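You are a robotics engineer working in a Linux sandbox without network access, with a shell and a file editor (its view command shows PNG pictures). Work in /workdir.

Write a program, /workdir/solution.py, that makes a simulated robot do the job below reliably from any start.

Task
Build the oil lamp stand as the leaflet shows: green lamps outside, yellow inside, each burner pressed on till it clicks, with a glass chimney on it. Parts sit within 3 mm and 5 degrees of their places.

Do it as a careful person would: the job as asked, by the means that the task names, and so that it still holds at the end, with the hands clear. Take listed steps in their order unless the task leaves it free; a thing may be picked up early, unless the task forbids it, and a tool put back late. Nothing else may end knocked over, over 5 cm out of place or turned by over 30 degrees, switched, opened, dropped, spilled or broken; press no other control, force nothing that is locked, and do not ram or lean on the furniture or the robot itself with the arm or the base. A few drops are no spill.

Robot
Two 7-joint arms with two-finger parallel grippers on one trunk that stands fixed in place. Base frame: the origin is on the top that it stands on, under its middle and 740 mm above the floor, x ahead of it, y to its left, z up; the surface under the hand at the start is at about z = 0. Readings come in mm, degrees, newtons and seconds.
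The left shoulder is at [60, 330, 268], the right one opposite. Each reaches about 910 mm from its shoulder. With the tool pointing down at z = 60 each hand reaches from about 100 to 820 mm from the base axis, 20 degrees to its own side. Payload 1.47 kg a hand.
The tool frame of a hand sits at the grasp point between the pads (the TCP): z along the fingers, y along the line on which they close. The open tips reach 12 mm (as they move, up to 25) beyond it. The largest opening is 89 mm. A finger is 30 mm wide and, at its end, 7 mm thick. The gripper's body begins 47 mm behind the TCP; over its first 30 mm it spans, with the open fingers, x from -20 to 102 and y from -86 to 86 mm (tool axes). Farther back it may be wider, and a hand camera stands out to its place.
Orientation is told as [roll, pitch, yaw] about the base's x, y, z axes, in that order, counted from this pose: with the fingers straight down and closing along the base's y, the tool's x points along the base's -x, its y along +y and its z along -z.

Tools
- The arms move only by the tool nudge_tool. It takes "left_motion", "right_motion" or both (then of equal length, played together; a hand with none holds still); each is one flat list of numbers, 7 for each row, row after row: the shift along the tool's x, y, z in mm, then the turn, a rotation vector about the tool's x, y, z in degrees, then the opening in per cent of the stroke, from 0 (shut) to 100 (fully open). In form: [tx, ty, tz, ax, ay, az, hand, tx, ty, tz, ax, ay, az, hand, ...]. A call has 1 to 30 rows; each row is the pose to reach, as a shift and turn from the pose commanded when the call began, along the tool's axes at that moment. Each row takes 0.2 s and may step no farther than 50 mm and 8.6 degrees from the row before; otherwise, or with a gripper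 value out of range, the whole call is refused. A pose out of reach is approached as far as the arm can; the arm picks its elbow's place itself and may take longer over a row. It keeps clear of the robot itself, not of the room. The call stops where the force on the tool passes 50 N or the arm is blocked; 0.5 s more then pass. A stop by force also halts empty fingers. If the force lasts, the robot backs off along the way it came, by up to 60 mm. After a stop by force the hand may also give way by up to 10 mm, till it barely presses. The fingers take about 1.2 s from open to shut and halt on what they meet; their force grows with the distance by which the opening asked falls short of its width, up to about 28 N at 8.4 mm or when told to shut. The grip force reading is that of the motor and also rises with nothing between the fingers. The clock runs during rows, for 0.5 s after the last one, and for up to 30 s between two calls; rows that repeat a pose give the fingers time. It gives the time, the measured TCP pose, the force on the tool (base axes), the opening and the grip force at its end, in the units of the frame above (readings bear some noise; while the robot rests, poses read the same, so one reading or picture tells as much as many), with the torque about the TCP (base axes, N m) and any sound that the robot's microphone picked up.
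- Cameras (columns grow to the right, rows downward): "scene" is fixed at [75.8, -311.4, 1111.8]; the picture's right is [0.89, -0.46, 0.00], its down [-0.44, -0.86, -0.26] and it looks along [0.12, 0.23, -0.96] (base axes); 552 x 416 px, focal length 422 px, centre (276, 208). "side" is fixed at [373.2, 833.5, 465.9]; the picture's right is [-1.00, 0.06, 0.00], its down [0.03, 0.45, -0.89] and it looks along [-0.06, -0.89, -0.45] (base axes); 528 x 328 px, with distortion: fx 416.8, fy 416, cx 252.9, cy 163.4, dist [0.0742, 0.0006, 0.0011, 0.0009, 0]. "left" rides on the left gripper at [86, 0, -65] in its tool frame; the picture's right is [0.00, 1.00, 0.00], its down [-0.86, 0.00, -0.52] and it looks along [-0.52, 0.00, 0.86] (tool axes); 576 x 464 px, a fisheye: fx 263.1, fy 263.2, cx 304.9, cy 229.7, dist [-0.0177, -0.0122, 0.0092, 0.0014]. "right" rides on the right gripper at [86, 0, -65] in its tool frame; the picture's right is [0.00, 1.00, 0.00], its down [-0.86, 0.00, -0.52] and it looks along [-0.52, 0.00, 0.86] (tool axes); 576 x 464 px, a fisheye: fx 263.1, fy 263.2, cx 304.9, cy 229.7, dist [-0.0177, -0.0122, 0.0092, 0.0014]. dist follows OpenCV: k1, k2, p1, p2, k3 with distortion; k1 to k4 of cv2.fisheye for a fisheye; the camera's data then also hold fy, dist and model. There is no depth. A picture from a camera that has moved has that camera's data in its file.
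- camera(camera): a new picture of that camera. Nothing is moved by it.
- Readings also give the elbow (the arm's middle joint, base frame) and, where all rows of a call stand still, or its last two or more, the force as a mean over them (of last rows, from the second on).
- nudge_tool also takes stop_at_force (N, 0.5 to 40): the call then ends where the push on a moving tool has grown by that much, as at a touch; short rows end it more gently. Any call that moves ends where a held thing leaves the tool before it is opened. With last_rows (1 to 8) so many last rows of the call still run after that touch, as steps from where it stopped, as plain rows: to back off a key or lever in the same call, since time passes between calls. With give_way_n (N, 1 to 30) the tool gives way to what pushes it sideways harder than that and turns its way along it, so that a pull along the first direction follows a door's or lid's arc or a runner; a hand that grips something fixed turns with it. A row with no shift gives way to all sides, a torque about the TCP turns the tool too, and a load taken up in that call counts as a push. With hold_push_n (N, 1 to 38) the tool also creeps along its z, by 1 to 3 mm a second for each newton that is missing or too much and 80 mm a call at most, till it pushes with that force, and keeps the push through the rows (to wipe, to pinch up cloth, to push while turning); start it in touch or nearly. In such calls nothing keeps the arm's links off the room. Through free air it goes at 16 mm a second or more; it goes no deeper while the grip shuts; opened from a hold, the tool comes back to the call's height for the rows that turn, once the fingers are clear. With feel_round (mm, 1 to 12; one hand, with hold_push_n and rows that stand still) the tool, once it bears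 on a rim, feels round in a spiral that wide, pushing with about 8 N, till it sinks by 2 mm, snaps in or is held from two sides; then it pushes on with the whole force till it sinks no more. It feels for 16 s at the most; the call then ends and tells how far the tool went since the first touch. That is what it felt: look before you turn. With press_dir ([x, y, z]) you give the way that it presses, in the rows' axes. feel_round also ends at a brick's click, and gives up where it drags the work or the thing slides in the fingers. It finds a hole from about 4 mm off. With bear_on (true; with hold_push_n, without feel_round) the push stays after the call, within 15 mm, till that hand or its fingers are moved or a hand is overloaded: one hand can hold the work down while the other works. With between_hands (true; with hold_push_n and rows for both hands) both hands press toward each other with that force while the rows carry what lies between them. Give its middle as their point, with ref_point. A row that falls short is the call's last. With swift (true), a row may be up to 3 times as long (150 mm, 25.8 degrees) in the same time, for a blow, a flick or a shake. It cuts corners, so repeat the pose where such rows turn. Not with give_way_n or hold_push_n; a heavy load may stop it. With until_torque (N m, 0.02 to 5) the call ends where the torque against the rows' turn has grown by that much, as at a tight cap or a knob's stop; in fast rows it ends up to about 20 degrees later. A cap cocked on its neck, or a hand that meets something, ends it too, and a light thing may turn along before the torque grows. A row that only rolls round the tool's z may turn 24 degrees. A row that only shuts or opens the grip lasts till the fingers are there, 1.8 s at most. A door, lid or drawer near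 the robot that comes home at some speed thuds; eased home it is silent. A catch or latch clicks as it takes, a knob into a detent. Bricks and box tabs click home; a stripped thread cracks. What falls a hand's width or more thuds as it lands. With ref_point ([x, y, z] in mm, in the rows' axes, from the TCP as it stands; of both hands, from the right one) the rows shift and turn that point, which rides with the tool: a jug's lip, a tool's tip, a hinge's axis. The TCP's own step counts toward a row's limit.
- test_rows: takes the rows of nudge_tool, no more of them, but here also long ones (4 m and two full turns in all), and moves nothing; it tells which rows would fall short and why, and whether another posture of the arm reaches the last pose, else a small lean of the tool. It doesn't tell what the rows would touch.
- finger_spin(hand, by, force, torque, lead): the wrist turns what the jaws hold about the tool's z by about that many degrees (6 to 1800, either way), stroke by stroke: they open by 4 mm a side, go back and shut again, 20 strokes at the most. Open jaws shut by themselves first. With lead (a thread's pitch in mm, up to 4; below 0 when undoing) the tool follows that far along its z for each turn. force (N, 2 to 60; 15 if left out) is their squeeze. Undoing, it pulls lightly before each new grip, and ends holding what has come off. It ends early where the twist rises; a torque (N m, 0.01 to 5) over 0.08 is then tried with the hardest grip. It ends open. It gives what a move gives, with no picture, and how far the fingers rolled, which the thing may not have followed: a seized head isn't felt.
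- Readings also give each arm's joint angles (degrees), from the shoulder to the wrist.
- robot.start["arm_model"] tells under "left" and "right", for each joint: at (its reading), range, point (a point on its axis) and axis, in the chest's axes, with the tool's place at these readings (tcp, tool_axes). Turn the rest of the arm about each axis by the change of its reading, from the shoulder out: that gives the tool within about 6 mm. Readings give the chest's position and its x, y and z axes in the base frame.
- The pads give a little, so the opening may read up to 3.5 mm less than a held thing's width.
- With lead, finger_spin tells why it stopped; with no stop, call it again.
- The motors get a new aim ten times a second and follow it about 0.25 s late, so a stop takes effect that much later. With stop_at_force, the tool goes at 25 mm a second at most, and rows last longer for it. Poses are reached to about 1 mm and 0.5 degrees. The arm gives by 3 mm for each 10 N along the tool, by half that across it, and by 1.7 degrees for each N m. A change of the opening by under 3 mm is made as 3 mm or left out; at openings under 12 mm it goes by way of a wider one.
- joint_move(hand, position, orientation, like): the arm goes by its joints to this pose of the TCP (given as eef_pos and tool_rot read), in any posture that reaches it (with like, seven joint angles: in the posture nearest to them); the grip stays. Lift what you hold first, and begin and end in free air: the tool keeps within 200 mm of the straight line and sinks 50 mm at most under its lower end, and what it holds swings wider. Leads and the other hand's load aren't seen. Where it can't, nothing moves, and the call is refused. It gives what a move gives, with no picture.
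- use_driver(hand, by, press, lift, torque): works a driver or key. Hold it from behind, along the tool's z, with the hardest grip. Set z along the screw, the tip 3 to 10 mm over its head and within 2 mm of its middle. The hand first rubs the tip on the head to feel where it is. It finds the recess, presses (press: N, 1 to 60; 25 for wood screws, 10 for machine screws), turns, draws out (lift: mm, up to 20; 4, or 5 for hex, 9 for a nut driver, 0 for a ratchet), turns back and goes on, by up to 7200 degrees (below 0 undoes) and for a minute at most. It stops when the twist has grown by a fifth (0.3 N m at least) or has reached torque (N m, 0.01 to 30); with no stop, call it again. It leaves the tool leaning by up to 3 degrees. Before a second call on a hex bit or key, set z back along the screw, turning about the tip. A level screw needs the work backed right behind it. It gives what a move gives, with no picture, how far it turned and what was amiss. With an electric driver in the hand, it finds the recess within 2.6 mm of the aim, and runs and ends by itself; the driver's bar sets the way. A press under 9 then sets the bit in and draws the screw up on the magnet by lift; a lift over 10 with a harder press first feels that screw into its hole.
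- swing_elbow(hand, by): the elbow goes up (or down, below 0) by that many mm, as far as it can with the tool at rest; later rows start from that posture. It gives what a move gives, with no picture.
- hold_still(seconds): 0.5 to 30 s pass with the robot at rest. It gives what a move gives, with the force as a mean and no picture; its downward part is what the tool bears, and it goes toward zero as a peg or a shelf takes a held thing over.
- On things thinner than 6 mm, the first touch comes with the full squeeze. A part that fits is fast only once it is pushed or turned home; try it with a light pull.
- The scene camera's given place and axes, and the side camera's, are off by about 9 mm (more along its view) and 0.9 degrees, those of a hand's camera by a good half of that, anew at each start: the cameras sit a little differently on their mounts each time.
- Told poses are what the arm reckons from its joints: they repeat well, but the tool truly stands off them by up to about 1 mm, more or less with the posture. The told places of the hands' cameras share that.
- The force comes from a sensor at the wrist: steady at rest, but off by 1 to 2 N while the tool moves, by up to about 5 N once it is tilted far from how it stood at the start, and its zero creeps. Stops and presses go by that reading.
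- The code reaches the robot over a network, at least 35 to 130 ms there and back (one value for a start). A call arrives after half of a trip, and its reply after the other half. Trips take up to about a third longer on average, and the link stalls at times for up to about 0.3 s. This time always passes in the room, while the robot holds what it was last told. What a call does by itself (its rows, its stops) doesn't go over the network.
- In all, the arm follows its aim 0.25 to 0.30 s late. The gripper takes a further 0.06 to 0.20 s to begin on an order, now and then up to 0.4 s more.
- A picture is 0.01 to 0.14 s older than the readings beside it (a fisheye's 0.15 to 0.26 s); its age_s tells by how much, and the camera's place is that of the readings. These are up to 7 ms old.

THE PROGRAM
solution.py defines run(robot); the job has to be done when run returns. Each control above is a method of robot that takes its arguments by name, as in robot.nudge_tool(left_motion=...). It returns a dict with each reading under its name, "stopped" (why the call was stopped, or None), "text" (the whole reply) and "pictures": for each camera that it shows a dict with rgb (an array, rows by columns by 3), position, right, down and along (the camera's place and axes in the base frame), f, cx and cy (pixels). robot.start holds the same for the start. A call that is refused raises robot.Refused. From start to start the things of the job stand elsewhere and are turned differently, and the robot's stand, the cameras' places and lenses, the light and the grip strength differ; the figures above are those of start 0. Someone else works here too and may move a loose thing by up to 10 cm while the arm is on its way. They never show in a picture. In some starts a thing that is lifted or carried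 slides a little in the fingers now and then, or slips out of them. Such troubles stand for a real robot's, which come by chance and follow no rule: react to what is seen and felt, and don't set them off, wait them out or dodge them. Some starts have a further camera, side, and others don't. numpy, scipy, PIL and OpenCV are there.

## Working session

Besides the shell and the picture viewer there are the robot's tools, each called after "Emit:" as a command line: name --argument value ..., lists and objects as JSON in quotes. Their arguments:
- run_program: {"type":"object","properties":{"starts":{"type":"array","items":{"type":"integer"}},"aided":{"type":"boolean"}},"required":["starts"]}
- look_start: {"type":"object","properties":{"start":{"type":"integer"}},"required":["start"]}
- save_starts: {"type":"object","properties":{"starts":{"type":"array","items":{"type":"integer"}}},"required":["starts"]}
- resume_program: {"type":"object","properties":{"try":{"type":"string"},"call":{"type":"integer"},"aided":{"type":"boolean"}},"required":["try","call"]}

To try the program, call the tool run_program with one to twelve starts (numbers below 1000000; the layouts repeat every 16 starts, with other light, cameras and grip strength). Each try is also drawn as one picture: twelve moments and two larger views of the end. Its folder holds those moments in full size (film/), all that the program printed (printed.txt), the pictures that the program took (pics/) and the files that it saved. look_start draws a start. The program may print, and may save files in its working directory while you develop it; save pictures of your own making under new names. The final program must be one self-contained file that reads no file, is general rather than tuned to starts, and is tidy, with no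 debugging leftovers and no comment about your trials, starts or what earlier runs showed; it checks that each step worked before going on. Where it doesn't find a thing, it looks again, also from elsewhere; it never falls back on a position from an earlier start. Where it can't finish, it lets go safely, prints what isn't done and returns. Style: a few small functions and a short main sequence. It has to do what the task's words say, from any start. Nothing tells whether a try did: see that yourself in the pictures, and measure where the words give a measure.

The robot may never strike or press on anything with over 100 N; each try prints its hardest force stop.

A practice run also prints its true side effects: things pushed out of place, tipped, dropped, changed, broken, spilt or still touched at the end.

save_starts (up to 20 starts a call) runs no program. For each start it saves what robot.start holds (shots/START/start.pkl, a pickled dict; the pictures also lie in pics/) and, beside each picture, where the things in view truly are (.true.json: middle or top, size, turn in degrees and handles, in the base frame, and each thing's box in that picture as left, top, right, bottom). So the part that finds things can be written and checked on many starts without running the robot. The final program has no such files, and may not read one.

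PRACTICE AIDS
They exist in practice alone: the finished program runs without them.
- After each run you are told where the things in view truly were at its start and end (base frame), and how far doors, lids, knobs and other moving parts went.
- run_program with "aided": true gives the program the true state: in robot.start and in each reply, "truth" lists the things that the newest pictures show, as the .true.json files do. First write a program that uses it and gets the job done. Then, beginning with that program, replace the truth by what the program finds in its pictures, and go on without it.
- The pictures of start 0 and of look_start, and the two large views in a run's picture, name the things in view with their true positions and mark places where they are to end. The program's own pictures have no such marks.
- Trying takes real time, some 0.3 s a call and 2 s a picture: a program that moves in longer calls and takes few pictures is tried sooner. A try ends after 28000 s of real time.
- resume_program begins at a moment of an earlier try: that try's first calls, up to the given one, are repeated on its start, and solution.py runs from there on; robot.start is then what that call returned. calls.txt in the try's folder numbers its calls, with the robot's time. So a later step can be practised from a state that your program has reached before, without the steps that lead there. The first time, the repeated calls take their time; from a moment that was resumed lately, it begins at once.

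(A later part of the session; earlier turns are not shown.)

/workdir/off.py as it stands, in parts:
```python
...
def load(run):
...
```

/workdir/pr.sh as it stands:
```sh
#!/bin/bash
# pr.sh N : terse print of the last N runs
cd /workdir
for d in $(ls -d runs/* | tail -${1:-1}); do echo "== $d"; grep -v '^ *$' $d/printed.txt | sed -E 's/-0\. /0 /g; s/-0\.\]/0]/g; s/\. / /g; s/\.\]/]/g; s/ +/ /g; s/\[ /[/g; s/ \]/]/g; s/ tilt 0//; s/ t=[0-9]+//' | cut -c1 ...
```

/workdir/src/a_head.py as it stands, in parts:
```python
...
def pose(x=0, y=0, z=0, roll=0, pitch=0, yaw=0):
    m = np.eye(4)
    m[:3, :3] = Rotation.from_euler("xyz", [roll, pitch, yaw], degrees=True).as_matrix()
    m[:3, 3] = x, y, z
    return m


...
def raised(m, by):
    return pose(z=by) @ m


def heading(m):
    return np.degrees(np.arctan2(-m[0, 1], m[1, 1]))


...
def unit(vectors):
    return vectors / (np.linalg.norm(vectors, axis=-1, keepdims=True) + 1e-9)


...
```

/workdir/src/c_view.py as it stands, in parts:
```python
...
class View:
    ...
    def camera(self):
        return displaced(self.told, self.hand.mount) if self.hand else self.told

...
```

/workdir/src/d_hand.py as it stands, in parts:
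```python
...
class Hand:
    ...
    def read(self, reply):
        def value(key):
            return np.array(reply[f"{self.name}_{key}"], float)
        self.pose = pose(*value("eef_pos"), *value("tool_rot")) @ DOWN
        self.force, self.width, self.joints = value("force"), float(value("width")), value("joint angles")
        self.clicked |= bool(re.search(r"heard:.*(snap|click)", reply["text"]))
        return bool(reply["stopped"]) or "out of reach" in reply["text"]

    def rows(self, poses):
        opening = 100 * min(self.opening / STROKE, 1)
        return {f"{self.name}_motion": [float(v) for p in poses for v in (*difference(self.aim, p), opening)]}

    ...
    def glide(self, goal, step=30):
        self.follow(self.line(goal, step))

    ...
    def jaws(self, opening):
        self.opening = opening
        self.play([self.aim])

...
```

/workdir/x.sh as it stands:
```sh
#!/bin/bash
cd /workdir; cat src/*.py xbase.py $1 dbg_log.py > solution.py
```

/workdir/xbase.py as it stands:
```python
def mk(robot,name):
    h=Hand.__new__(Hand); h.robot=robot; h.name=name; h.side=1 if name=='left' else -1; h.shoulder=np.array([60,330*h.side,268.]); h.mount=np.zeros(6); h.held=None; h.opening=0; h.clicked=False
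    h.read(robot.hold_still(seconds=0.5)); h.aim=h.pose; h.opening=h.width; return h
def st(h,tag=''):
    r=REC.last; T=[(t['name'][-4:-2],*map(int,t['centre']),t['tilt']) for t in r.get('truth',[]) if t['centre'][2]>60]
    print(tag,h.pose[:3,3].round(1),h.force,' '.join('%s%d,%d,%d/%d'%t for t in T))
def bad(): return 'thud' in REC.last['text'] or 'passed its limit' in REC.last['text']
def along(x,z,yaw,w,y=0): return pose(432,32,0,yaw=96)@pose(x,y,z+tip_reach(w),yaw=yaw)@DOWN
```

```bash
cd /workdir && python3 - <<'EOF'
import pickle
L=pickle.load(open('runs/021_start18/log.pkl','rb'))
for i in list(range(16,24))+list(range(42,47)):
    k,kw,r=L[i]
    print(i,kw.get('hold_push_n'),r['clock'],r['right_eef_pos'],r['right_force'],' '.join('%s%d,%d,%d/%d'%(t['name'][-4:-2],*t['centre'],t['tilt']) for t in r['truth'] if t['name'][-4:] in('tank','rail','post','foot')))
print(L[21][2]['truth'][0])
EOF
```

```text
16 30 465.3 [442.9, -83.9, 173.8] [-1.1, -0.8, 28.9] fo431,32,30/0 po413,204,72/0 po449,-139,71/0 ra431,32,98/0 ta443,-84,121/0 ta428,70,121/0 ta435,-6,121/0 ta419,148,121/0
17 None 466.4 [442.9, -83.9, 173.9] [-0.1, 0.4, 24.1] fo431,32,30/0 po413,204,72/0 po449,-139,72/0 ra431,32,98/0 ta443,-84,121/0 ta428,70,121/0 ta435,-6,121/0 ta419,148,121/0
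18 10 468.5 [441.8, -84.2, 174.2] [1.2, 0.4, 9.0] fo431,32,30/0 po413,204,72/0 po448,-139,72/1 ra430,32,98/1 ta442,-84,121/1 ta427,70,121/1 ta434,-6,121/1 ta418,148,121/1
19 20 470.5 [442.9, -84.2, 173.9] [-2.0, -0.8, 21.1] fo431,32,30/0 po413,204,72/0 po449,-139,72/0 ra431,32,98/0 ta443,-84,121/0 ta428,70,121/0 ta435,-6,121/0 ta419,148,121/0
20 30 472.6 [442.7, -84.2, 173.8] [-1.2, -0.7, 29.2] fo431,32,30/0 po413,204,72/0 po449,-139,71/0 ra431,32,98/0 ta443,-84,121/0 ta428,70,121/0 ta435,-6,121/0 ta419,148,121/0
21 None 473.6 [437.1, -87.7, 182.4] [-0.8, -0.5, 0.3] fo430,32,30/0 po411,203,72/0 po448,-139,72/0 ra429,31,98/0 ta441,-86,121/0 ta-20,114,68/157 ta433,-12,125/63 ta688,511,32/106
22 None 475.1 [430.1, -13.2, 191.5] [-0.7, -0.3, 0.1] fo430,32,30/0 po411,203,72/0 po448,-139,72/0 ra429,31,98/0 ta441,-86,121/0 ta-225,19,-713/83 ta433,-12,125/63 ta764,590,24/90
23 None 476.2 [433.3, -13.3, 178.5] [-2.1, -3.0, 12.0] fo430,32,30/0 po412,203,72/1 po449,-139,72/1 ra430,31,98/1 ta443,-86,121/1 ta-223,14,-716/90 ta435,-11,125/63 ta764,590,24/90
42 10 510.3 [426.6, 69.2, 142.6] [-1.4, -0.1, 0.3] fo430,32,30/0 po411,204,72/0 po448,-139,72/0 ra430,32,98/0 ta442,-86,121/0 ta-223,14,-716/90 ta434,-11,125/63 ta764,590,24/90
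43 20 512.4 [426.5, 69.2, 100.6] [-1.0, -0.3, 0.2] fo430,32,30/0 po411,204,72/0 po448,-139,72/0 ra430,32,98/0 ta442,-86,121/0 ta-223,14,-716/90 ta434,-11,125/63 ta764,590,24/90
44 30 514.4 [428.0, 71.6, 83.7] [-4.9, -3.6, 27.0] fo430,32,30/0 po412,204,72/0 po449,-138,72/0 ra431,33,98/0 ta443,-85,121/0 ta-223,14,-716/90 ta436,-10,125/63 ta764,590,24/90
45 None 516.1 [425.7, 67.0, 158.5] [-1.3, 0.0, -0.3] fo427,25,30/0 po413,195,72/0 po443,-147,72/0 ra428,25,98/0 ta591,278,30/121 ta-223,14,-716/90 ta276,-241,25/92 ta764,590,24/90
46 10 518.2 [426.0, 66.9, 128.8] [-0.9, -0.2, 0.1] fo427,25,30/0 po413,195,72/0 po443,-147,72/0 ra428,25,98/0 ta635,295,29/144 ta-223,14,-716/90 ta420,-512,24/90 ta764,590,24/90
{'name': 'stand foot', 'centre': [430.0, 32.0, 30.0], 'size': [410.0, 100.0, 59.0], 'yaw': -84.0, 'tilt': 0, 'foot_top_z': [0.0, 59.0]}
```

```bash
cd /workdir && cat > ex9.py <<'EOF'
def go(h,p,rows=2):
    h.read(h.robot.nudge_tool(**h.rows([p]*rows))); h.aim=p
def press(h,limit,verbose):
    start,place,rest=h.aim,h.pose[:3,3].copy(),h.force.copy(); path=[start]; worst=0; z0=None
    shift=np.zeros(3)
    for k in range(30):
        f=h.force-rest
        if f[2]>limit: break
        if f[2]<1: place=h.pose[:3,3].copy(); z0=shift[2]; shift[2]-=0.8
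        else:
            shift[:2]+=0.2*f[:2]-(h.pose[:2,3]-place[:2])*0.5
            depth=z0-shift[2]; step=min(0.8+0.3*depth,2.5)
            shift+=np.r_[shift[:2]/depth,-1]*step
        path.append(pose(*shift)@start); go(h,path[-1])
        f=h.force-rest; worst=max(worst,np.hypot(*f[:2])/(f[2]+4))
        if verbose: print('  ',shift.round(1),(h.pose[:3,3]-place).round(1),f.round(1))
        if bad(): return -1
    h.read(h.robot.nudge_tool(**h.rows(path[::-1]))); h.aim=start
    return -2 if bad() else worst
def run(robot):
    h=mk(robot,'right'); robot.camera(camera='scene'); st(h,'start'); h.jaws(0)
    yaw=90*round((heading(h.aim)-96)/90); n=0
    for x in (-117,-39,39,117):
      W=[]
      for k in range(4):
        top=along(x,150+2,yaw,0)
        T=[t for t in REC.last['truth'] if t['name']=='lamp tank' and np.hypot(*(top[:2,3]-t['centre'][:2]))<20]
        if T: top[:2,3]=T[0]['centre'][:2]
        if k==0: h.glide(raised(top,25))
        h.glide(top); w=press(h,34,n==0); n+=1; W.append(round(w,2))
        if w<0: st(h,'BAD %d %s'%(n,W)); return
      st(h,str(np.array(W))); h.glide(raised(top,25))
EOF
./x.sh ex9.py
```

```text
(no output)
```

Emit:
resume_program --try "018_start18" --call 295 --aided true

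```text
start 18: the program ran to its end; ended at 788 s after 279 calls; force stops 0; side effects: none; picture: runs/022_start18/film.png
truly, at the start (base frame, mm): stand foot middle [431.0, 32.0, 30.0], turned -84.0 degrees; bamboo post middle [547.0, 433.0, 44.0], turned -10.0 degrees; bamboo post middle [279.0, -121.0, 44.0], turned -63.0 degrees; bamboo rail middle [294.0, 127.0, 8.0], turned -91.0 degrees; lamp tank middle [514.0, -316.0, 29.0], turned -111.0 degrees; lamp chimney middle [494.0, -221.0, 28.0], turned -84.0 degrees; lamp tank middle [470.0, 293.0, 29.0], turned 141.0 degrees; lamp chimney middle [211.0, 380.0, 28.0], turned 91.0 degrees; lamp tank middle [176.0, -24.0, 29.0], turned -24.0 degrees; lamp chimney middle [122.0, 170.0, 28.0], turned -67.0 degrees; lamp tank middle [389.0, 600.0, 29.0], turned 157.0 degrees; lamp chimney middle [86.0, -224.0, 28.0], turned 108.0 degrees; wick burner middle [474.0, 489.0, 17.0], turned -154.0 degrees; wick burner middle [175.0, -404.0, 17.0], turned -90.0 degrees; wick burner middle [345.0, 441.0, 17.0], turned -158.0 degrees; wick burner middle [99.0, -121.0, 17.0], turned 43.0 degrees
truly, at the end (base frame, mm): stand foot middle [431.0, 33.0, 30.0], turned -84.0 degrees; bamboo post middle [413.0, 204.0, 72.0], turned -40.0 degrees; bamboo post middle [450.0, -138.0, 72.0], turned -78.0 degrees; bamboo rail middle [432.0, 34.0, 98.0], turned -84.0 degrees; lamp tank middle [444.0, -83.0, 121.0], turned -96.0 degrees; lamp chimney middle [494.0, -221.0, 28.0], turned -84.0 degrees; lamp tank middle [428.0, 73.0, 121.0], turned 7.0 degrees; lamp chimney middle [211.0, 380.0, 28.0], turned 91.0 degrees; lamp tank middle [436.0, -4.0, 121.0], turned -39.0 degrees; lamp chimney middle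 [122.0, 170.0, 28.0], turned -67.0 degrees; lamp tank middle [420.0, 150.0, 121.0], turned 98.0 degrees; lamp chimney middle [86.0, -224.0, 28.0], turned 108.0 degrees; wick burner middle [474.0, 489.0, 17.0], turned -154.0 degrees; wick burner middle [175.0, -404.0, 17.0], turned -90.0 degrees; wick burner middle [345.0, 441.0, 17.0], turned -158.0 degrees; wick burner middle [99.0, -121.0, 17.0], turned 43.0 degrees
36.5]
[0.15 0.13 0.15 0.13] [443.4 -84.2 176.1] [-0.8 -0.4  0. ] po413,204,72/0 po449,-139,72/0 ra431,33,98/0 ta443,-85,121/0 ta428,71,121/0 ta435,-5,121/0 ta419,148,121/0
[0.16 0.16 0.16 0.14] [434.8  -6.1 175.7] [-0.9 -0.3 -0.6] po413,204,72/0 po449,-139,72/0 ra432,33,98/0 ta444,-84,121/0 ta429,71,121/0 ta435,-6,121/0 ta420,149,121/0
[0.2  0.12 0.18 0.16] [428.2  72.  175.2] [-0.9 -0.3 -0.3] po413,204,72/0 po449,-138,72/0 ra432,34,98/0 ta444,-83,121/0 ta428,72,121/0 ta435,-5,121/0 ta420,149,121/0
[0.26 0.17 0.17 0.12] [419.6 150.6 175.7] [-0.6  0.  -0.2] po413,204,72/0 po450,-138,72/0 ra432,34,98/0 ta444,-83,121/0 ta428,73,121/0 ta436,-4,121/0 ta420,150,121/0
```

```bash
cd /workdir && ./pr.sh 1 200
```

```text
== runs/022_start18
start [443.4 -84.5 239] [-0.5 0 -0.2] po413,204,72/0 po449,-139,72/0 ra431,32,98/0 ta443,-84,121/0 ta428,71,121/0 ta435,-6,121/0 ta419,148,121/0
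 [0 0 -0.8] [0.3 -0.1 -0.7] [-0.1 -0.1 0.2]
 [0 0 -1.6] [0 0 0.1] [0.1 -0.2 0.4]
 [0 0 -2.4] [0.2 0.1 -0.6] [0.6 0.2 1.5]
 [0 0 -3.4] [0.3 0.1 -0.6] [-0.7 -0.7 4.4]
 [-0.4 -0.4 -4.8] [0.2 0.1 -0.6] [-0.5 0.8 5.6]
 [-1 -0.4 -6.5] [0.3 0.1 -0.6] [-1.2 -1.6 9.3]
 [-2 -1.1 -8.8] [0.2 0.1 -0.6] [-1.1 -0.6 11.7]
 [-3.1 -1.7 -11.3] [-0.2 0.2 -0.6] [-0.7 -0.7 14.4]
 [-3.9 -2.5 -13.8] [-0.3 0.1 -0.6] [-0.8 0.2 18.7]
 [-4.8 -3 -16.3] [-0.3 0.1 -0.6] [-0.2 -0.2 21.5]
 [-5.4 -3.6 -18.8] [-0.4 0.1 -0.6] [-0.6 0.3 25.9]
 [-6.1 -4.2 -21.3] [-0.2 0.1 -0.6] [-2 -0.7 29.3]
 [-7.3 -4.9 -23.8] [-0.5 0 -0.6] [-1 0.8 33.1]
 [-8 -5.3 -26.3] [-0.4 0 -0.7] [-2.2 -0.1 36.5]
[0.15 0.13 0.15 0.13] [443.4 -84.2 176.1] [-0.8 -0.4 0] po413,204,72/0 po449,-139,72/0 ra431,33,98/0 ta443,-85,121/0 ta428,71,121/0 ta435,-5,121/0 ta419,148,121/0
[0.16 0.16 0.16 0.14] [434.8 -6.1 175.7] [-0.9 -0.3 -0.6] po413,204,72/0 po449,-139,72/0 ra432,33,98/0 ta444,-84,121/0 ta429,71,121/0 ta435,-6,121/0 ta420,149,121/0
[0.2 0.12 0.18 0.16] [428.2 72 175.2] [-0.9 -0.3 -0.3] po413,204,72/0 po449,-138,72/0 ra432,34,98/0 ta444,-83,121/0 ta428,72,121/0 ta435,-5,121/0 ta420,149,121/0
[0.26 0.17 0.17 0.12] [419.6 150.6 175.7] [-0.6 0 -0.2] po413,204,72/0 po450,-138,72/0 ra432,34,98/0 ta444,-83,121/0 ta428,73,121/0 ta436,-4,121/0 ta420,150,121/0
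```

```bash
cd /workdir && cat > ex10.py <<'EOF'
def go(h,p,rows=2):
    h.read(h.robot.nudge_tool(**h.rows([p]*rows))); h.aim=p
def brief(h):
    return ' '.join('%s%d,%d,%d/%d'%(t['name'][-4:-2],*t['centre'],t['tilt']) for t in REC.last['truth'] if t['name'][-4:] in('rail','post','foot'))
def run(robot):
    h=mk(robot,'right'); robot.camera(camera='scene'); h.jaws(0)
    yaw=180*round((heading(h.aim)-96)/180)
    for x,side in ((0,1),(-150,1),(0,-1),(-150,-1),(150,1),(0,1)):
        p=along(x,96,yaw,0,side*(28+7+3)); h.glide(raised(p,90)); h.glide(p,15); rest=h.force
        for k in list(range(16))+list(range(15,-1,-3)):
            go(h,along(x,96,yaw,0,side*(28+7+3-0.6*k)))
            if k in(5,10,15) and x==0 or bad(): print(x,side,k,(h.force-rest).round(1),brief(h))
            if bad(): return
        h.glide(raised(p,90))
    st(h,'end')
EOF
./x.sh ex10.py
```

```text
(no output)
```

Emit:
resume_program --try "018_start18" --call 295 --aided true

```text
start 18: the program ran to its end; ended at 620 s after 153 calls; force stops 0; side effects: none; picture: runs/023_start18/film.png
truly, at the start (base frame, mm): stand foot middle [431.0, 32.0, 30.0], turned -84.0 degrees; bamboo post middle [547.0, 433.0, 44.0], turned -10.0 degrees; bamboo post middle [279.0, -121.0, 44.0], turned -63.0 degrees; bamboo rail middle [294.0, 127.0, 8.0], turned -91.0 degrees; lamp tank middle [514.0, -316.0, 29.0], turned -111.0 degrees; lamp chimney middle [494.0, -221.0, 28.0], turned -84.0 degrees; lamp tank middle [470.0, 293.0, 29.0], turned 141.0 degrees; lamp chimney middle [211.0, 380.0, 28.0], turned 91.0 degrees; lamp tank middle [176.0, -24.0, 29.0], turned -24.0 degrees; lamp chimney middle [122.0, 170.0, 28.0], turned -67.0 degrees; lamp tank middle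 [389.0, 600.0, 29.0], turned 157.0 degrees; lamp chimney middle [86.0, -224.0, 28.0], turned 108.0 degrees; wick burner middle [474.0, 489.0, 17.0], turned -154.0 degrees; wick burner middle [175.0, -404.0, 17.0], turned -90.0 degrees; wick burner middle [345.0, 441.0, 17.0], turned -158.0 degrees; wick burner middle [99.0, -121.0, 17.0], turned 43.0 degrees
truly, at the end (base frame, mm): stand foot middle [434.0, 30.0, 30.0], turned -85.0 degrees; bamboo post middle [418.0, 201.0, 72.0], turned -55.0 degrees; bamboo post middle [450.0, -141.0, 72.0], turned -85.0 degrees; bamboo rail middle [435.0, 31.0, 98.0], turned -85.0 degrees; lamp tank middle [443.0, -12.0, 124.0], turned -134.0 degrees; lamp chimney middle [431.0, -268.0, 28.0], turned -96.0 degrees; lamp tank middle [334.0, 155.0, 24.0], turned 91.0 degrees; lamp chimney middle [211.0, 380.0, 28.0], turned 91.0 degrees; lamp tank middle [605.0, -276.0, 24.0], turned -174.0 degrees; lamp chimney middle [122.0, 170.0, 28.0], turned -67.0 degrees; lamp tank middle [467.0, 560.0, 24.0], turned -168.0 degrees; lamp chimney middle [86.0, -224.0, 28.0], turned 108.0 degrees; wick burner middle [474.0, 489.0, 17.0], turned -154.0 degrees; wick burner middle [175.0, -404.0, 17.0], turned -90.0 degrees; wick burner middle [345.0, 441.0, 17.0], turned -158.0 degrees; wick burner middle [99.0, -121.0, 17.0], turned 43.0 degrees
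.3  1.6 -0.3] fo435,30,30/0 po415,200,72/0 po452,-141,72/0 ra433,29,98/0
0 -1 15 [5.7 1.8 0.6] fo434,29,30/0 po414,200,72/1 po451,-142,72/1 ra431,29,98/1
0 -1 15 [5.6 2.  0.7] fo434,29,30/0 po414,200,72/1 po451,-142,72/1 ra431,29,98/1
0 1 5 [-2.9 -0.8  3.5] fo433,30,30/0 po418,201,72/0 po449,-142,72/0 ra434,30,98/0
0 1 10 [-3.8 -0.1  4. ] fo433,30,30/0 po418,201,72/0 po450,-141,72/0 ra435,30,98/0
0 1 15 [-5.6 -1.   4.9] fo433,30,30/0 po419,201,72/0 po450,-141,72/0 ra436,30,98/0
0 1 15 [-5.5 -1.   5. ] fo433,30,30/0 po419,201,72/0 po450,-141,72/0 ra436,30,98/0
end [394.3  27.8 208.7] [-1.  -0.1 -0.7] po418,201,72/0 po450,-141,72/0 ra435,31,98/0 ta443,-12,124/119
```

```bash
cd /workdir && ./pr.sh 1 200
```

```text
== runs/023_start18
 [5] nudge_tool ['heard: thud, thud, thud']
0 1 5 [-2.9 -0.9 2.7] fo431,32,30/0 po413,204,72/0 po449,-139,72/0 ra431,32,98/0
0 1 10 [-5.8 -1.8 4.1] fo431,32,30/0 po414,204,72/0 po450,-139,72/0 ra433,33,98/0
0 1 15 [-5.8 -0.6 4] fo433,33,30/0 po416,204,72/0 po452,-138,72/0 ra436,33,98/0
0 1 15 [-5.9 -0.5 4.1] fo433,33,30/0 po416,204,72/0 po452,-138,72/0 ra436,33,98/0
0 -1 5 [2.7 1.4 1] fo435,30,30/0 po416,200,72/0 po454,-141,72/0 ra434,29,98/0
0 -1 10 [4.3 1.6 -0.3] fo435,30,30/0 po415,200,72/0 po452,-141,72/0 ra433,29,98/0
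0 -1 15 [5.7 1.8 0.6] fo434,29,30/0 po414,200,72/1 po451,-142,72/1 ra431,29,98/1
0 -1 15 [5.6 2 0.7] fo434,29,30/0 po414,200,72/1 po451,-142,72/1 ra431,29,98/1
0 1 5 [-2.9 -0.8 3.5] fo433,30,30/0 po418,201,72/0 po449,-142,72/0 ra434,30,98/0
0 1 10 [-3.8 -0.1 4] fo433,30,30/0 po418,201,72/0 po450,-141,72/0 ra435,30,98/0
0 1 15 [-5.6 -1 4.9] fo433,30,30/0 po419,201,72/0 po450,-141,72/0 ra436,30,98/0
0 1 15 [-5.5 -1 5] fo433,30,30/0 po419,201,72/0 po450,-141,72/0 ra436,30,98/0
end [394.3 27.8 208.7] [-1 -0.1 -0.7] po418,201,72/0 po450,-141,72/0 ra435,31,98/0 ta443,-12,124/119
```

```bash
cd /workdir && cat > ex10.py <<'EOF'
def go(h,ps):
    h.read(h.robot.nudge_tool(**h.rows(ps))); h.aim=ps[-1]
def run(robot):
    h=mk(robot,'right'); robot.camera(camera='scene')
    tool=raised(h.aim,-103); h.glide(raised(tool,30)); h.glide(tool,10); h.jaws(0); tool=h.aim; st(h,'grip %.1f'%h.width)
    for name,amp in (('shift',1),('shift',2),('shift',3),('lifted',1.5),('lifted',3),('tilt',1),('tilt',2),('tilt',3.5)):
        for rep in range(2):
            ps=[]
            for a in np.linspace(0,4*np.pi,26):
                c,s=amp*np.cos(a),amp*np.sin(a)
                ps.append(pose(c,s,5*(name=='lifted'))@tool if name!='tilt' else tool@pose(z=10)@pose(roll=c,pitch=s)@pose(z=-10))
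            go(h,ps)
            if bad(): st(h,'BAD %s %s %d'%(name,amp,rep)); return
        print(name,amp,h.force,end=';')
        go(h,[tool,tool])
    st(h,'end')
EOF
./x.sh ex10.py
```

```text
(no output)
```

Emit:
resume_program --try "018_start18" --call 295 --aided true

```text
start 18: the program ran to its end; ended at 549 s after 29 calls; force stops 0; side effects: pelita tank0 is still touched; picture: runs/024_start18/film.png
truly, at the start (base frame, mm): stand foot middle [431.0, 32.0, 30.0], turned -84.0 degrees; bamboo post middle [547.0, 433.0, 44.0], turned -10.0 degrees; bamboo post middle [279.0, -121.0, 44.0], turned -63.0 degrees; bamboo rail middle [294.0, 127.0, 8.0], turned -91.0 degrees; lamp tank middle [514.0, -316.0, 29.0], turned -111.0 degrees; lamp chimney middle [494.0, -221.0, 28.0], turned -84.0 degrees; lamp tank middle [470.0, 293.0, 29.0], turned 141.0 degrees; lamp chimney middle [211.0, 380.0, 28.0], turned 91.0 degrees; lamp tank middle [176.0, -24.0, 29.0], turned -24.0 degrees; lamp chimney middle [122.0, 170.0, 28.0], turned -67.0 degrees; lamp tank middle [389.0, 600.0, 29.0], turned 157.0 degrees; lamp chimney middle [86.0, -224.0, 28.0], turned 108.0 degrees; wick burner middle [474.0, 489.0, 17.0], turned -154.0 degrees; wick burner middle [175.0, -404.0, 17.0], turned -90.0 degrees; wick burner middle [345.0, 441.0, 17.0], turned -158.0 degrees; wick burner middle [99.0, -121.0, 17.0], turned 43.0 degrees
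truly, at the end (base frame, mm): stand foot middle [431.0, 32.0, 30.0], turned -84.0 degrees; bamboo post middle [413.0, 204.0, 72.0], turned -39.0 degrees; bamboo post middle [449.0, -138.0, 72.0], turned -92.0 degrees; bamboo rail middle [431.0, 33.0, 98.0], turned -84.0 degrees; lamp tank middle [443.0, -83.0, 122.0], turned -96.0 degrees; lamp chimney middle [494.0, -221.0, 28.0], turned -84.0 degrees; lamp tank middle [428.0, 71.0, 121.0], turned 7.0 degrees; lamp chimney middle [211.0, 380.0, 28.0], turned 91.0 degrees; lamp tank middle [435.0, -5.0, 121.0], turned -39.0 degrees; lamp chimney middle [122.0, 170.0, 28.0], turned -67.0 degrees; lamp tank middle [419.0, 149.0, 121.0], turned 97.0 degrees; lamp chimney middle [86.0, -224.0, 28.0], turned 108.0 degrees; wick burner middle [474.0, 489.0, 17.0], turned -154.0 degrees; wick burner middle [175.0, -404.0, 17.0], turned -90.0 degrees; wick burner middle [345.0, 441.0, 17.0], turned -158.0 degrees; wick burner middle [99.0, -121.0, 17.0], turned 43.0 degrees
grip 47.6 [442.9 -84.3 136.5] [-0.8 -0.1  0.4] po413,204,72/0 po449,-139,72/0 ra431,32,98/0 ta443,-83,121/0 ta428,71,121/0 ta435,-6,121/0 ta419,148,121/0
shift 1 [-1.5 -0.1  0.3];shift 2 [-1.8 -1.1  0.7];shift 3 [-1.9 -1.4  0.3];lifted 1.5 [-1.4 -0.6 -0.1];lifted 3 [-1.8 -0.8 -0.6];tilt 1 [-1.3 -1.   2.5];tilt 2 [-0.5 -0.9  3.1];tilt 3.5 [0.1 0.  3.5];end [442.9 -84.  137. ] [-1.  -0.1  1.4] po413,204,72/0 po449,-138,72/0 ra431,33,98/0 ta443,-83,122/1 ta428,71,121/0 ta435,-5,121/0 ta419,149,121/0
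```

```bash
cd /workdir && ./pr.sh 1 400
```

```text
== runs/024_start18
grip 47.6 [442.9 -84.3 136.5] [-0.8 -0.1 0.4] po413,204,72/0 po449,-139,72/0 ra431,32,98/0 ta443,-83,121/0 ta428,71,121/0 ta435,-6,121/0 ta419,148,121/0
shift 1 [-1.5 -0.1 0.3];shift 2 [-1.8 -1.1 0.7];shift 3 [-1.9 -1.4 0.3];lifted 1.5 [-1.4 -0.6 -0.1];lifted 3 [-1.8 -0.8 -0.6];tilt 1 [-1.3 -1 2.5];tilt 2 [-0.5 -0.9 3.1];tilt 3.5 [0.1 0 3.5];end [442.9 -84 137] [-1 -0.1 1.4] po413,204,72/0 po449,-138,72/0 ra431,33,98/0 ta443,-83,122/1 ta428,71,121/0 ta435,-5,121/0 ta419,149,121/0
```

```bash
cd /workdir && cat > ex10.py <<'EOF'
def go(h,ps):
    h.read(h.robot.nudge_tool(**h.rows(ps))); h.aim=ps[-1]
def run(robot):
    h=mk(robot,'left'); robot.camera(camera='scene'); h.jaws(0)
    yaw=90+180*round((heading(h.aim)-186)/180)
    top=along(-78,106+1,yaw,0); h.glide(raised(top,100)); h.glide(top); top=h.aim
    inward=unit((h.shoulder-top[:3,3])*(1,1,0))
    for depth in (8,16):
      for amp in (1,2,3,4):
        c=np.array([0,0,-depth-1])+0.4*depth*inward
        ps=[pose(*c*k/4)@top for k in range(1,5)]
        ps+=[pose(*c+(amp*np.cos(a),amp*np.sin(a),0))@top for a in np.linspace(0,4*np.pi,22)]
        go(h,ps); print(depth,amp,h.force,[t['tilt'] for t in REC.last['truth'] if 'rail' in t['name']],end='; ')
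        if bad(): st(h,'BAD'); return
        go(h,[top,top])
        if bad(): st(h,'BAD up'); return
    for k in range(6):
        go(h,[raised(top,-4),raised(top,-8),raised(top,-12),raised(top,-12)]); print('plain',h.force,end='; ')
        if bad(): st(h,'BAD'); return
        go(h,[top,top])
        if bad(): st(h,'BAD up'); return
    st(h,'end')
EOF
./x.sh ex10.py
```

```text
(no output)
```

Emit:
resume_program --try "018_start18" --call 242 --aided true

```text
start 18: the program ran to its end; ended at 443 s after 33 calls; force stops 0; side effects: none; picture: runs/025_start18/film.png
truly, at the start (base frame, mm): stand foot middle [431.0, 32.0, 30.0], turned -84.0 degrees; bamboo post middle [547.0, 433.0, 44.0], turned -10.0 degrees; bamboo post middle [279.0, -121.0, 44.0], turned -63.0 degrees; bamboo rail middle [294.0, 127.0, 8.0], turned -91.0 degrees; lamp tank middle [514.0, -316.0, 29.0], turned -111.0 degrees; lamp chimney middle [494.0, -221.0, 28.0], turned -84.0 degrees; lamp tank middle [470.0, 293.0, 29.0], turned 141.0 degrees; lamp chimney middle [211.0, 380.0, 28.0], turned 91.0 degrees; lamp tank middle [176.0, -24.0, 29.0], turned -24.0 degrees; lamp chimney middle [122.0, 170.0, 28.0], turned -67.0 degrees; lamp tank middle [389.0, 600.0, 29.0], turned 157.0 degrees; lamp chimney middle [86.0, -224.0, 28.0], turned 108.0 degrees; wick burner middle [474.0, 489.0, 17.0], turned -154.0 degrees; wick burner middle [175.0, -404.0, 17.0], turned -90.0 degrees; wick burner middle [345.0, 441.0, 17.0], turned -158.0 degrees; wick burner middle [99.0, -121.0, 17.0], turned 43.0 degrees
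truly, at the end (base frame, mm): stand foot middle [433.0, 30.0, 30.0], turned -84.0 degrees; bamboo post middle [415.0, 200.0, 72.0], turned -40.0 degrees; bamboo post middle [452.0, -142.0, 72.0], turned -78.0 degrees; bamboo rail middle [434.0, 28.0, 98.0], turned -84.0 degrees; lamp tank middle [514.0, -316.0, 29.0], turned -111.0 degrees; lamp chimney middle [494.0, -221.0, 28.0], turned -84.0 degrees; lamp tank middle [431.0, 66.0, 121.0], turned 7.0 degrees; lamp chimney middle [211.0, 380.0, 28.0], turned 91.0 degrees; lamp tank middle [176.0, -24.0, 29.0], turned -24.0 degrees; lamp chimney middle [122.0, 170.0, 28.0], turned -67.0 degrees; lamp tank middle [422.0, 144.0, 121.0], turned 98.0 degrees; lamp chimney middle [86.0, -224.0, 28.0], turned 108.0 degrees; wick burner middle [474.0, 489.0, 17.0], turned -154.0 degrees; wick burner middle [175.0, -404.0, 17.0], turned -90.0 degrees; wick burner middle [345.0, 441.0, 17.0], turned -158.0 degrees; wick burner middle [99.0, -121.0, 17.0], turned 43.0 degrees
8 1 [-1.5  1.3 12. ] [0]; 8 2 [-4.   1.8 12.6] [0]; 8 3 [-4.5  2.  13. ] [0]; 8 4 [-5.2 -0.3 12.5] [0]; 16 1 [-1.3  1.1 22.6] [0]; 16 2 [-2.7  2.  23.6] [0]; 16 3 [-5.2  1.7 23.9] [0]; 16 4 [-7.2  4.2 25.1] [0]; plain [-6.6  7.1 18.5]; plain [-6.6  7.  18.7]; plain [-6.5  7.1 18.6]; plain [-6.6  7.1 18.9]; plain [-6.3  7.  18.8]; plain [-6.6  7.2 18.9]; end [439.9 -45.1 131.3] [ 0.1  0.1 -0.5] po415,200,72/0 po452,-142,72/0 ra434,28,98/0 ta431,66,121/0 ta422,144,121/0
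```

```bash
cd /workdir && ./pr.sh 1 700
```

```text
== runs/025_start18
8 1 [-1.5 1.3 12] [0]; 8 2 [-4 1.8 12.6] [0]; 8 3 [-4.5 2 13] [0]; 8 4 [-5.2 -0.3 12.5] [0]; 16 1 [-1.3 1.1 22.6] [0]; 16 2 [-2.7 2 23.6] [0]; 16 3 [-5.2 1.7 23.9] [0]; 16 4 [-7.2 4.2 25.1] [0]; plain [-6.6 7.1 18.5]; plain [-6.6 7 18.7]; plain [-6.5 7.1 18.6]; plain [-6.6 7.1 18.9]; plain [-6.3 7 18.8]; plain [-6.6 7.2 18.9]; end [439.9 -45.1 131.3] [0.1 0.1 -0.5] po415,200,72/0 po452,-142,72/0 ra434,28,98/0 ta431,66,121/0 ta422,144,121/0
```

```bash
cd /workdir && cat > ex10.py <<'EOF'
def go(h,ps):
    h.read(h.robot.nudge_tool(**h.rows(ps))); h.aim=ps[-1]
def brief(h):
    return ' '.join('%s%d,%d,%d/%d'%(t['name'][-4:-2],*t['centre'],t['tilt']) for t in REC.last['truth'] if t['name'][-4:] in('rail','tank') and t['centre'][1]<40)
def run(robot):
    h=mk(robot,'right'); robot.camera(camera='scene'); h.jaws(0)
    yaw=90*round((heading(h.aim)-96)/90)
    top=along(-117,150+1,yaw,0); h.glide(raised(top,25)); h.glide(top); top=h.aim
    inward=unit((h.shoulder-top[:3,3])*(1,1,0)); hist=[]
    for amp in (0.7,1.4,2,3,4,5):
      for depth in (5,12,20):
        c=np.array([0,0,-depth-1])+0.4*depth*inward
        go(h,[pose(*c*k/4)@top for k in range(1,5)]); F=[]
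        for a in np.linspace(0,2*np.pi,9):
            go(h,[pose(*c+(amp*np.cos(a),amp*np.sin(a),0))@top]*2); F.append(h.force); hist.append('%s %s %d %s %s %s'%(amp,depth,np.degrees(a),h.force,h.pose[:3,3].round(1),brief(h)))
            if bad(): print('\n'.join(hist[-4:])); return
        F=np.array(F); print(amp,depth,np.hypot(F[:,0],F[:,1]).max().round(1),F[:,2].mean().round(),end='; ')
        go(h,[top,top])
        if bad(): st(h,'BAD up'); return
    st(h,'end')
EOF
./x.sh ex10.py
```

```text
(no output)
```

Emit:
resume_program --try "018_start18" --call 295 --aided true

```text
start 18: the program ran to its end; ended at 595 s after 139 calls; force stops 0; side effects: pelita tank0 is still touched; picture: runs/026_start18/film.png
truly, at the start (base frame, mm): stand foot middle [431.0, 32.0, 30.0], turned -84.0 degrees; bamboo post middle [547.0, 433.0, 44.0], turned -10.0 degrees; bamboo post middle [279.0, -121.0, 44.0], turned -63.0 degrees; bamboo rail middle [294.0, 127.0, 8.0], turned -91.0 degrees; lamp tank middle [514.0, -316.0, 29.0], turned -111.0 degrees; lamp chimney middle [494.0, -221.0, 28.0], turned -84.0 degrees; lamp tank middle [470.0, 293.0, 29.0], turned 141.0 degrees; lamp chimney middle [211.0, 380.0, 28.0], turned 91.0 degrees; lamp tank middle [176.0, -24.0, 29.0], turned -24.0 degrees; lamp chimney middle [122.0, 170.0, 28.0], turned -67.0 degrees; lamp tank middle [389.0, 600.0, 29.0], turned 157.0 degrees; lamp chimney middle [86.0, -224.0, 28.0], turned 108.0 degrees; wick burner middle [474.0, 489.0, 17.0], turned -154.0 degrees; wick burner middle [175.0, -404.0, 17.0], turned -90.0 degrees; wick burner middle [345.0, 441.0, 17.0], turned -158.0 degrees; wick burner middle [99.0, -121.0, 17.0], turned 43.0 degrees
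truly, at the end (base frame, mm): stand foot middle [431.0, 32.0, 30.0], turned -84.0 degrees; bamboo post middle [413.0, 203.0, 72.0], turned -39.0 degrees; bamboo post middle [450.0, -139.0, 72.0], turned -78.0 degrees; bamboo rail middle [433.0, 31.0, 98.0], turned -84.0 degrees; lamp tank middle [446.0, -85.0, 121.0], turned -97.0 degrees; lamp chimney middle [494.0, -221.0, 28.0], turned -84.0 degrees; lamp tank middle [429.0, 121.0, 130.0], turned -8.0 degrees; lamp chimney middle [211.0, 380.0, 28.0], turned 91.0 degrees; lamp tank middle [367.0, 9.0, 56.0], turned -174.0 degrees; lamp chimney middle [122.0, 170.0, 28.0], turned -67.0 degrees; lamp tank middle [54.0, 91.0, 48.0], turned 78.0 degrees; lamp chimney middle [86.0, -224.0, 28.0], turned 108.0 degrees; wick burner middle [474.0, 489.0, 17.0], turned -154.0 degrees; wick burner middle [175.0, -404.0, 17.0], turned -90.0 degrees; wick burner middle [345.0, 441.0, 17.0], turned -158.0 degrees; wick burner middle [99.0, -121.0, 17.0], turned 43.0 degrees
0.7 5 1.9 8.0; 0.7 12 1.8 17.0; 0.7 20 2.6 29.0; 1.4 5 3.1 8.0; 1.4 12 3.3 18.0; 1.4 20 5.8 30.0; 2 5 3.8 8.0; 2 12 4.8 18.0; 2 20 5.8 29.0; 3 5 3.9 8.0; 3 12 6.2 18.0; 3 20 6.0 29.0;    [139] nudge_tool ['heard: thud, thud']
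3 20 270 [ 0.5  4.9 27.3] [443.7 -84.1 173.9] ra432,32,98/0 ta443,-86,121/0 ta436,-6,121/0
3 20 315 [-4.   2.  29.5] [444.2 -84.  174. ] ra432,32,98/0 ta444,-86,121/0 ta437,-6,121/0
3 20 360 [-4.7 -1.6 30.6] [445.2 -84.1 174. ] ra433,32,98/1 ta444,-85,121/1 ta437,-6,121/1
4 5 0 [-2.  -1.4  8.3] [447.5 -83.7 174. ] ra433,31,98/0 ta446,-85,121/0 ta363,14,56/76
```

```bash
cd /workdir && ./pr.sh 1 700
```

```text
== runs/026_start18
0.7 5 1.9 8.0; 0.7 12 1.8 17.0; 0.7 20 2.6 29.0; 1.4 5 3.1 8.0; 1.4 12 3.3 18.0; 1.4 20 5.8 30.0; 2 5 3.8 8.0; 2 12 4.8 18.0; 2 20 5.8 29.0; 3 5 3.9 8.0; 3 12 6.2 18.0; 3 20 6.0 29.0; [139] nudge_tool ['heard: thud, thud']
3 20 270 [0.5 4.9 27.3] [443.7 -84.1 173.9] ra432,32,98/0 ta443,-86,121/0 ta436,-6,121/0
3 20 315 [-4 2 29.5] [444.2 -84 174] ra432,32,98/0 ta444,-86,121/0 ta437,-6,121/0
3 20 360 [-4.7 -1.6 30.6] [445.2 -84.1 174] ra433,32,98/1 ta444,-85,121/1 ta437,-6,121/1
4 5 0 [-2 -1.4 8.3] [447.5 -83.7 174] ra433,31,98/0 ta446,-85,121/0 ta363,14,56/76
```

```bash
cd /workdir && python3 - <<'EOF'
import pickle
L=pickle.load(open('runs/018_start17/log.pkl','rb'))
for i in range(219,227):
    k,kw,r=L[i]
    print(i,k,r['right_eef_pos'],r['right_tool_rot'],r['right_elbow'],r['left_eef_pos'],r['left_elbow'],r['left_joint angles'])
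print(len(L[225][1]['right_motion'])//7, L[225][1]['right_motion'][:7])
EOF
```

```text
219 nudge_tool [174.7, -529.4, 340.1] [0.2, 0.0, -150.0] [-55.0, -182.1, 499.0] [373.5, 97.5, 338.3] [38.0, 360.9, 563.0] [44.9, -17.3, -7.0, 116.4, -2.2, 80.8, -51.1]
220 joint_move [174.8, -529.4, 340.1] [0.2, 0.0, -150.0] [-55.0, -182.1, 499.0] [363.6, 393.1, 339.8] [-53.0, 310.2, 542.9] [-10.3, -32.8, -1.1, 128.4, -0.4, 84.4, -71.3]
221 joint_move [174.9, -529.4, 340.0] [0.2, 0.0, -150.0] [-55.0, -182.1, 499.0] [175.1, 529.1, 340.2] [-54.9, 181.0, 498.9] [-53.4, -49.3, -3.8, 137.5, -2.8, 91.5, -86.2]
222 joint_move [407.5, -420.0, 339.7] [0.1, 0.0, -125.0] [-6.1, -314.9, 558.0] [175.2, 528.9, 340.4] [-54.9, 181.0, 498.9] [-53.3, -49.3, -3.8, 137.5, -2.9, 91.6, -86.2]
223 joint_move [477.5, -78.0, 339.3] [-0.1, -0.1, -100.0] [113.9, -299.0, 559.0] [175.2, 529.0, 340.4] [-54.9, 181.0, 498.9] [-53.3, -49.3, -3.8, 137.4, -2.9, 91.6, -86.2]
224 joint_move [200.3, 271.9, 339.6] [-0.1, 0.0, -75.1] [109.9, -129.0, 482.0] [174.9, 529.1, 340.4] [-54.9, 181.0, 498.9] [-53.3, -49.3, -3.8, 137.4, -3.0, 91.6, -86.2]
225 nudge_tool [200.6, 271.1, 327.8] [-0.1, 0.0, -75.0] [109.1, -133.9, 487.0] [174.9, 529.2, 340.4] [-54.9, 181.0, 498.9] [-53.3, -49.3, -3.8, 137.4, -3.0, 91.6, -86.2]
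226 nudge_tool [200.5, 271.3, 327.7] [-0.2, 0.0, -75.0] [109.1, -133.9, 487.0] [174.9, 529.2, 340.3] [-54.9, 181.0, 498.9] [-53.5, -49.3, -3.7, 137.5, -2.9, 91.6, -85.8]
7 [0.19580805777852106, -0.71743333776692, 30.903590012999985, -0.0999999772419944, -8.262808655567274e-05, -0.0946847885340484, 76.57657657657658]
```

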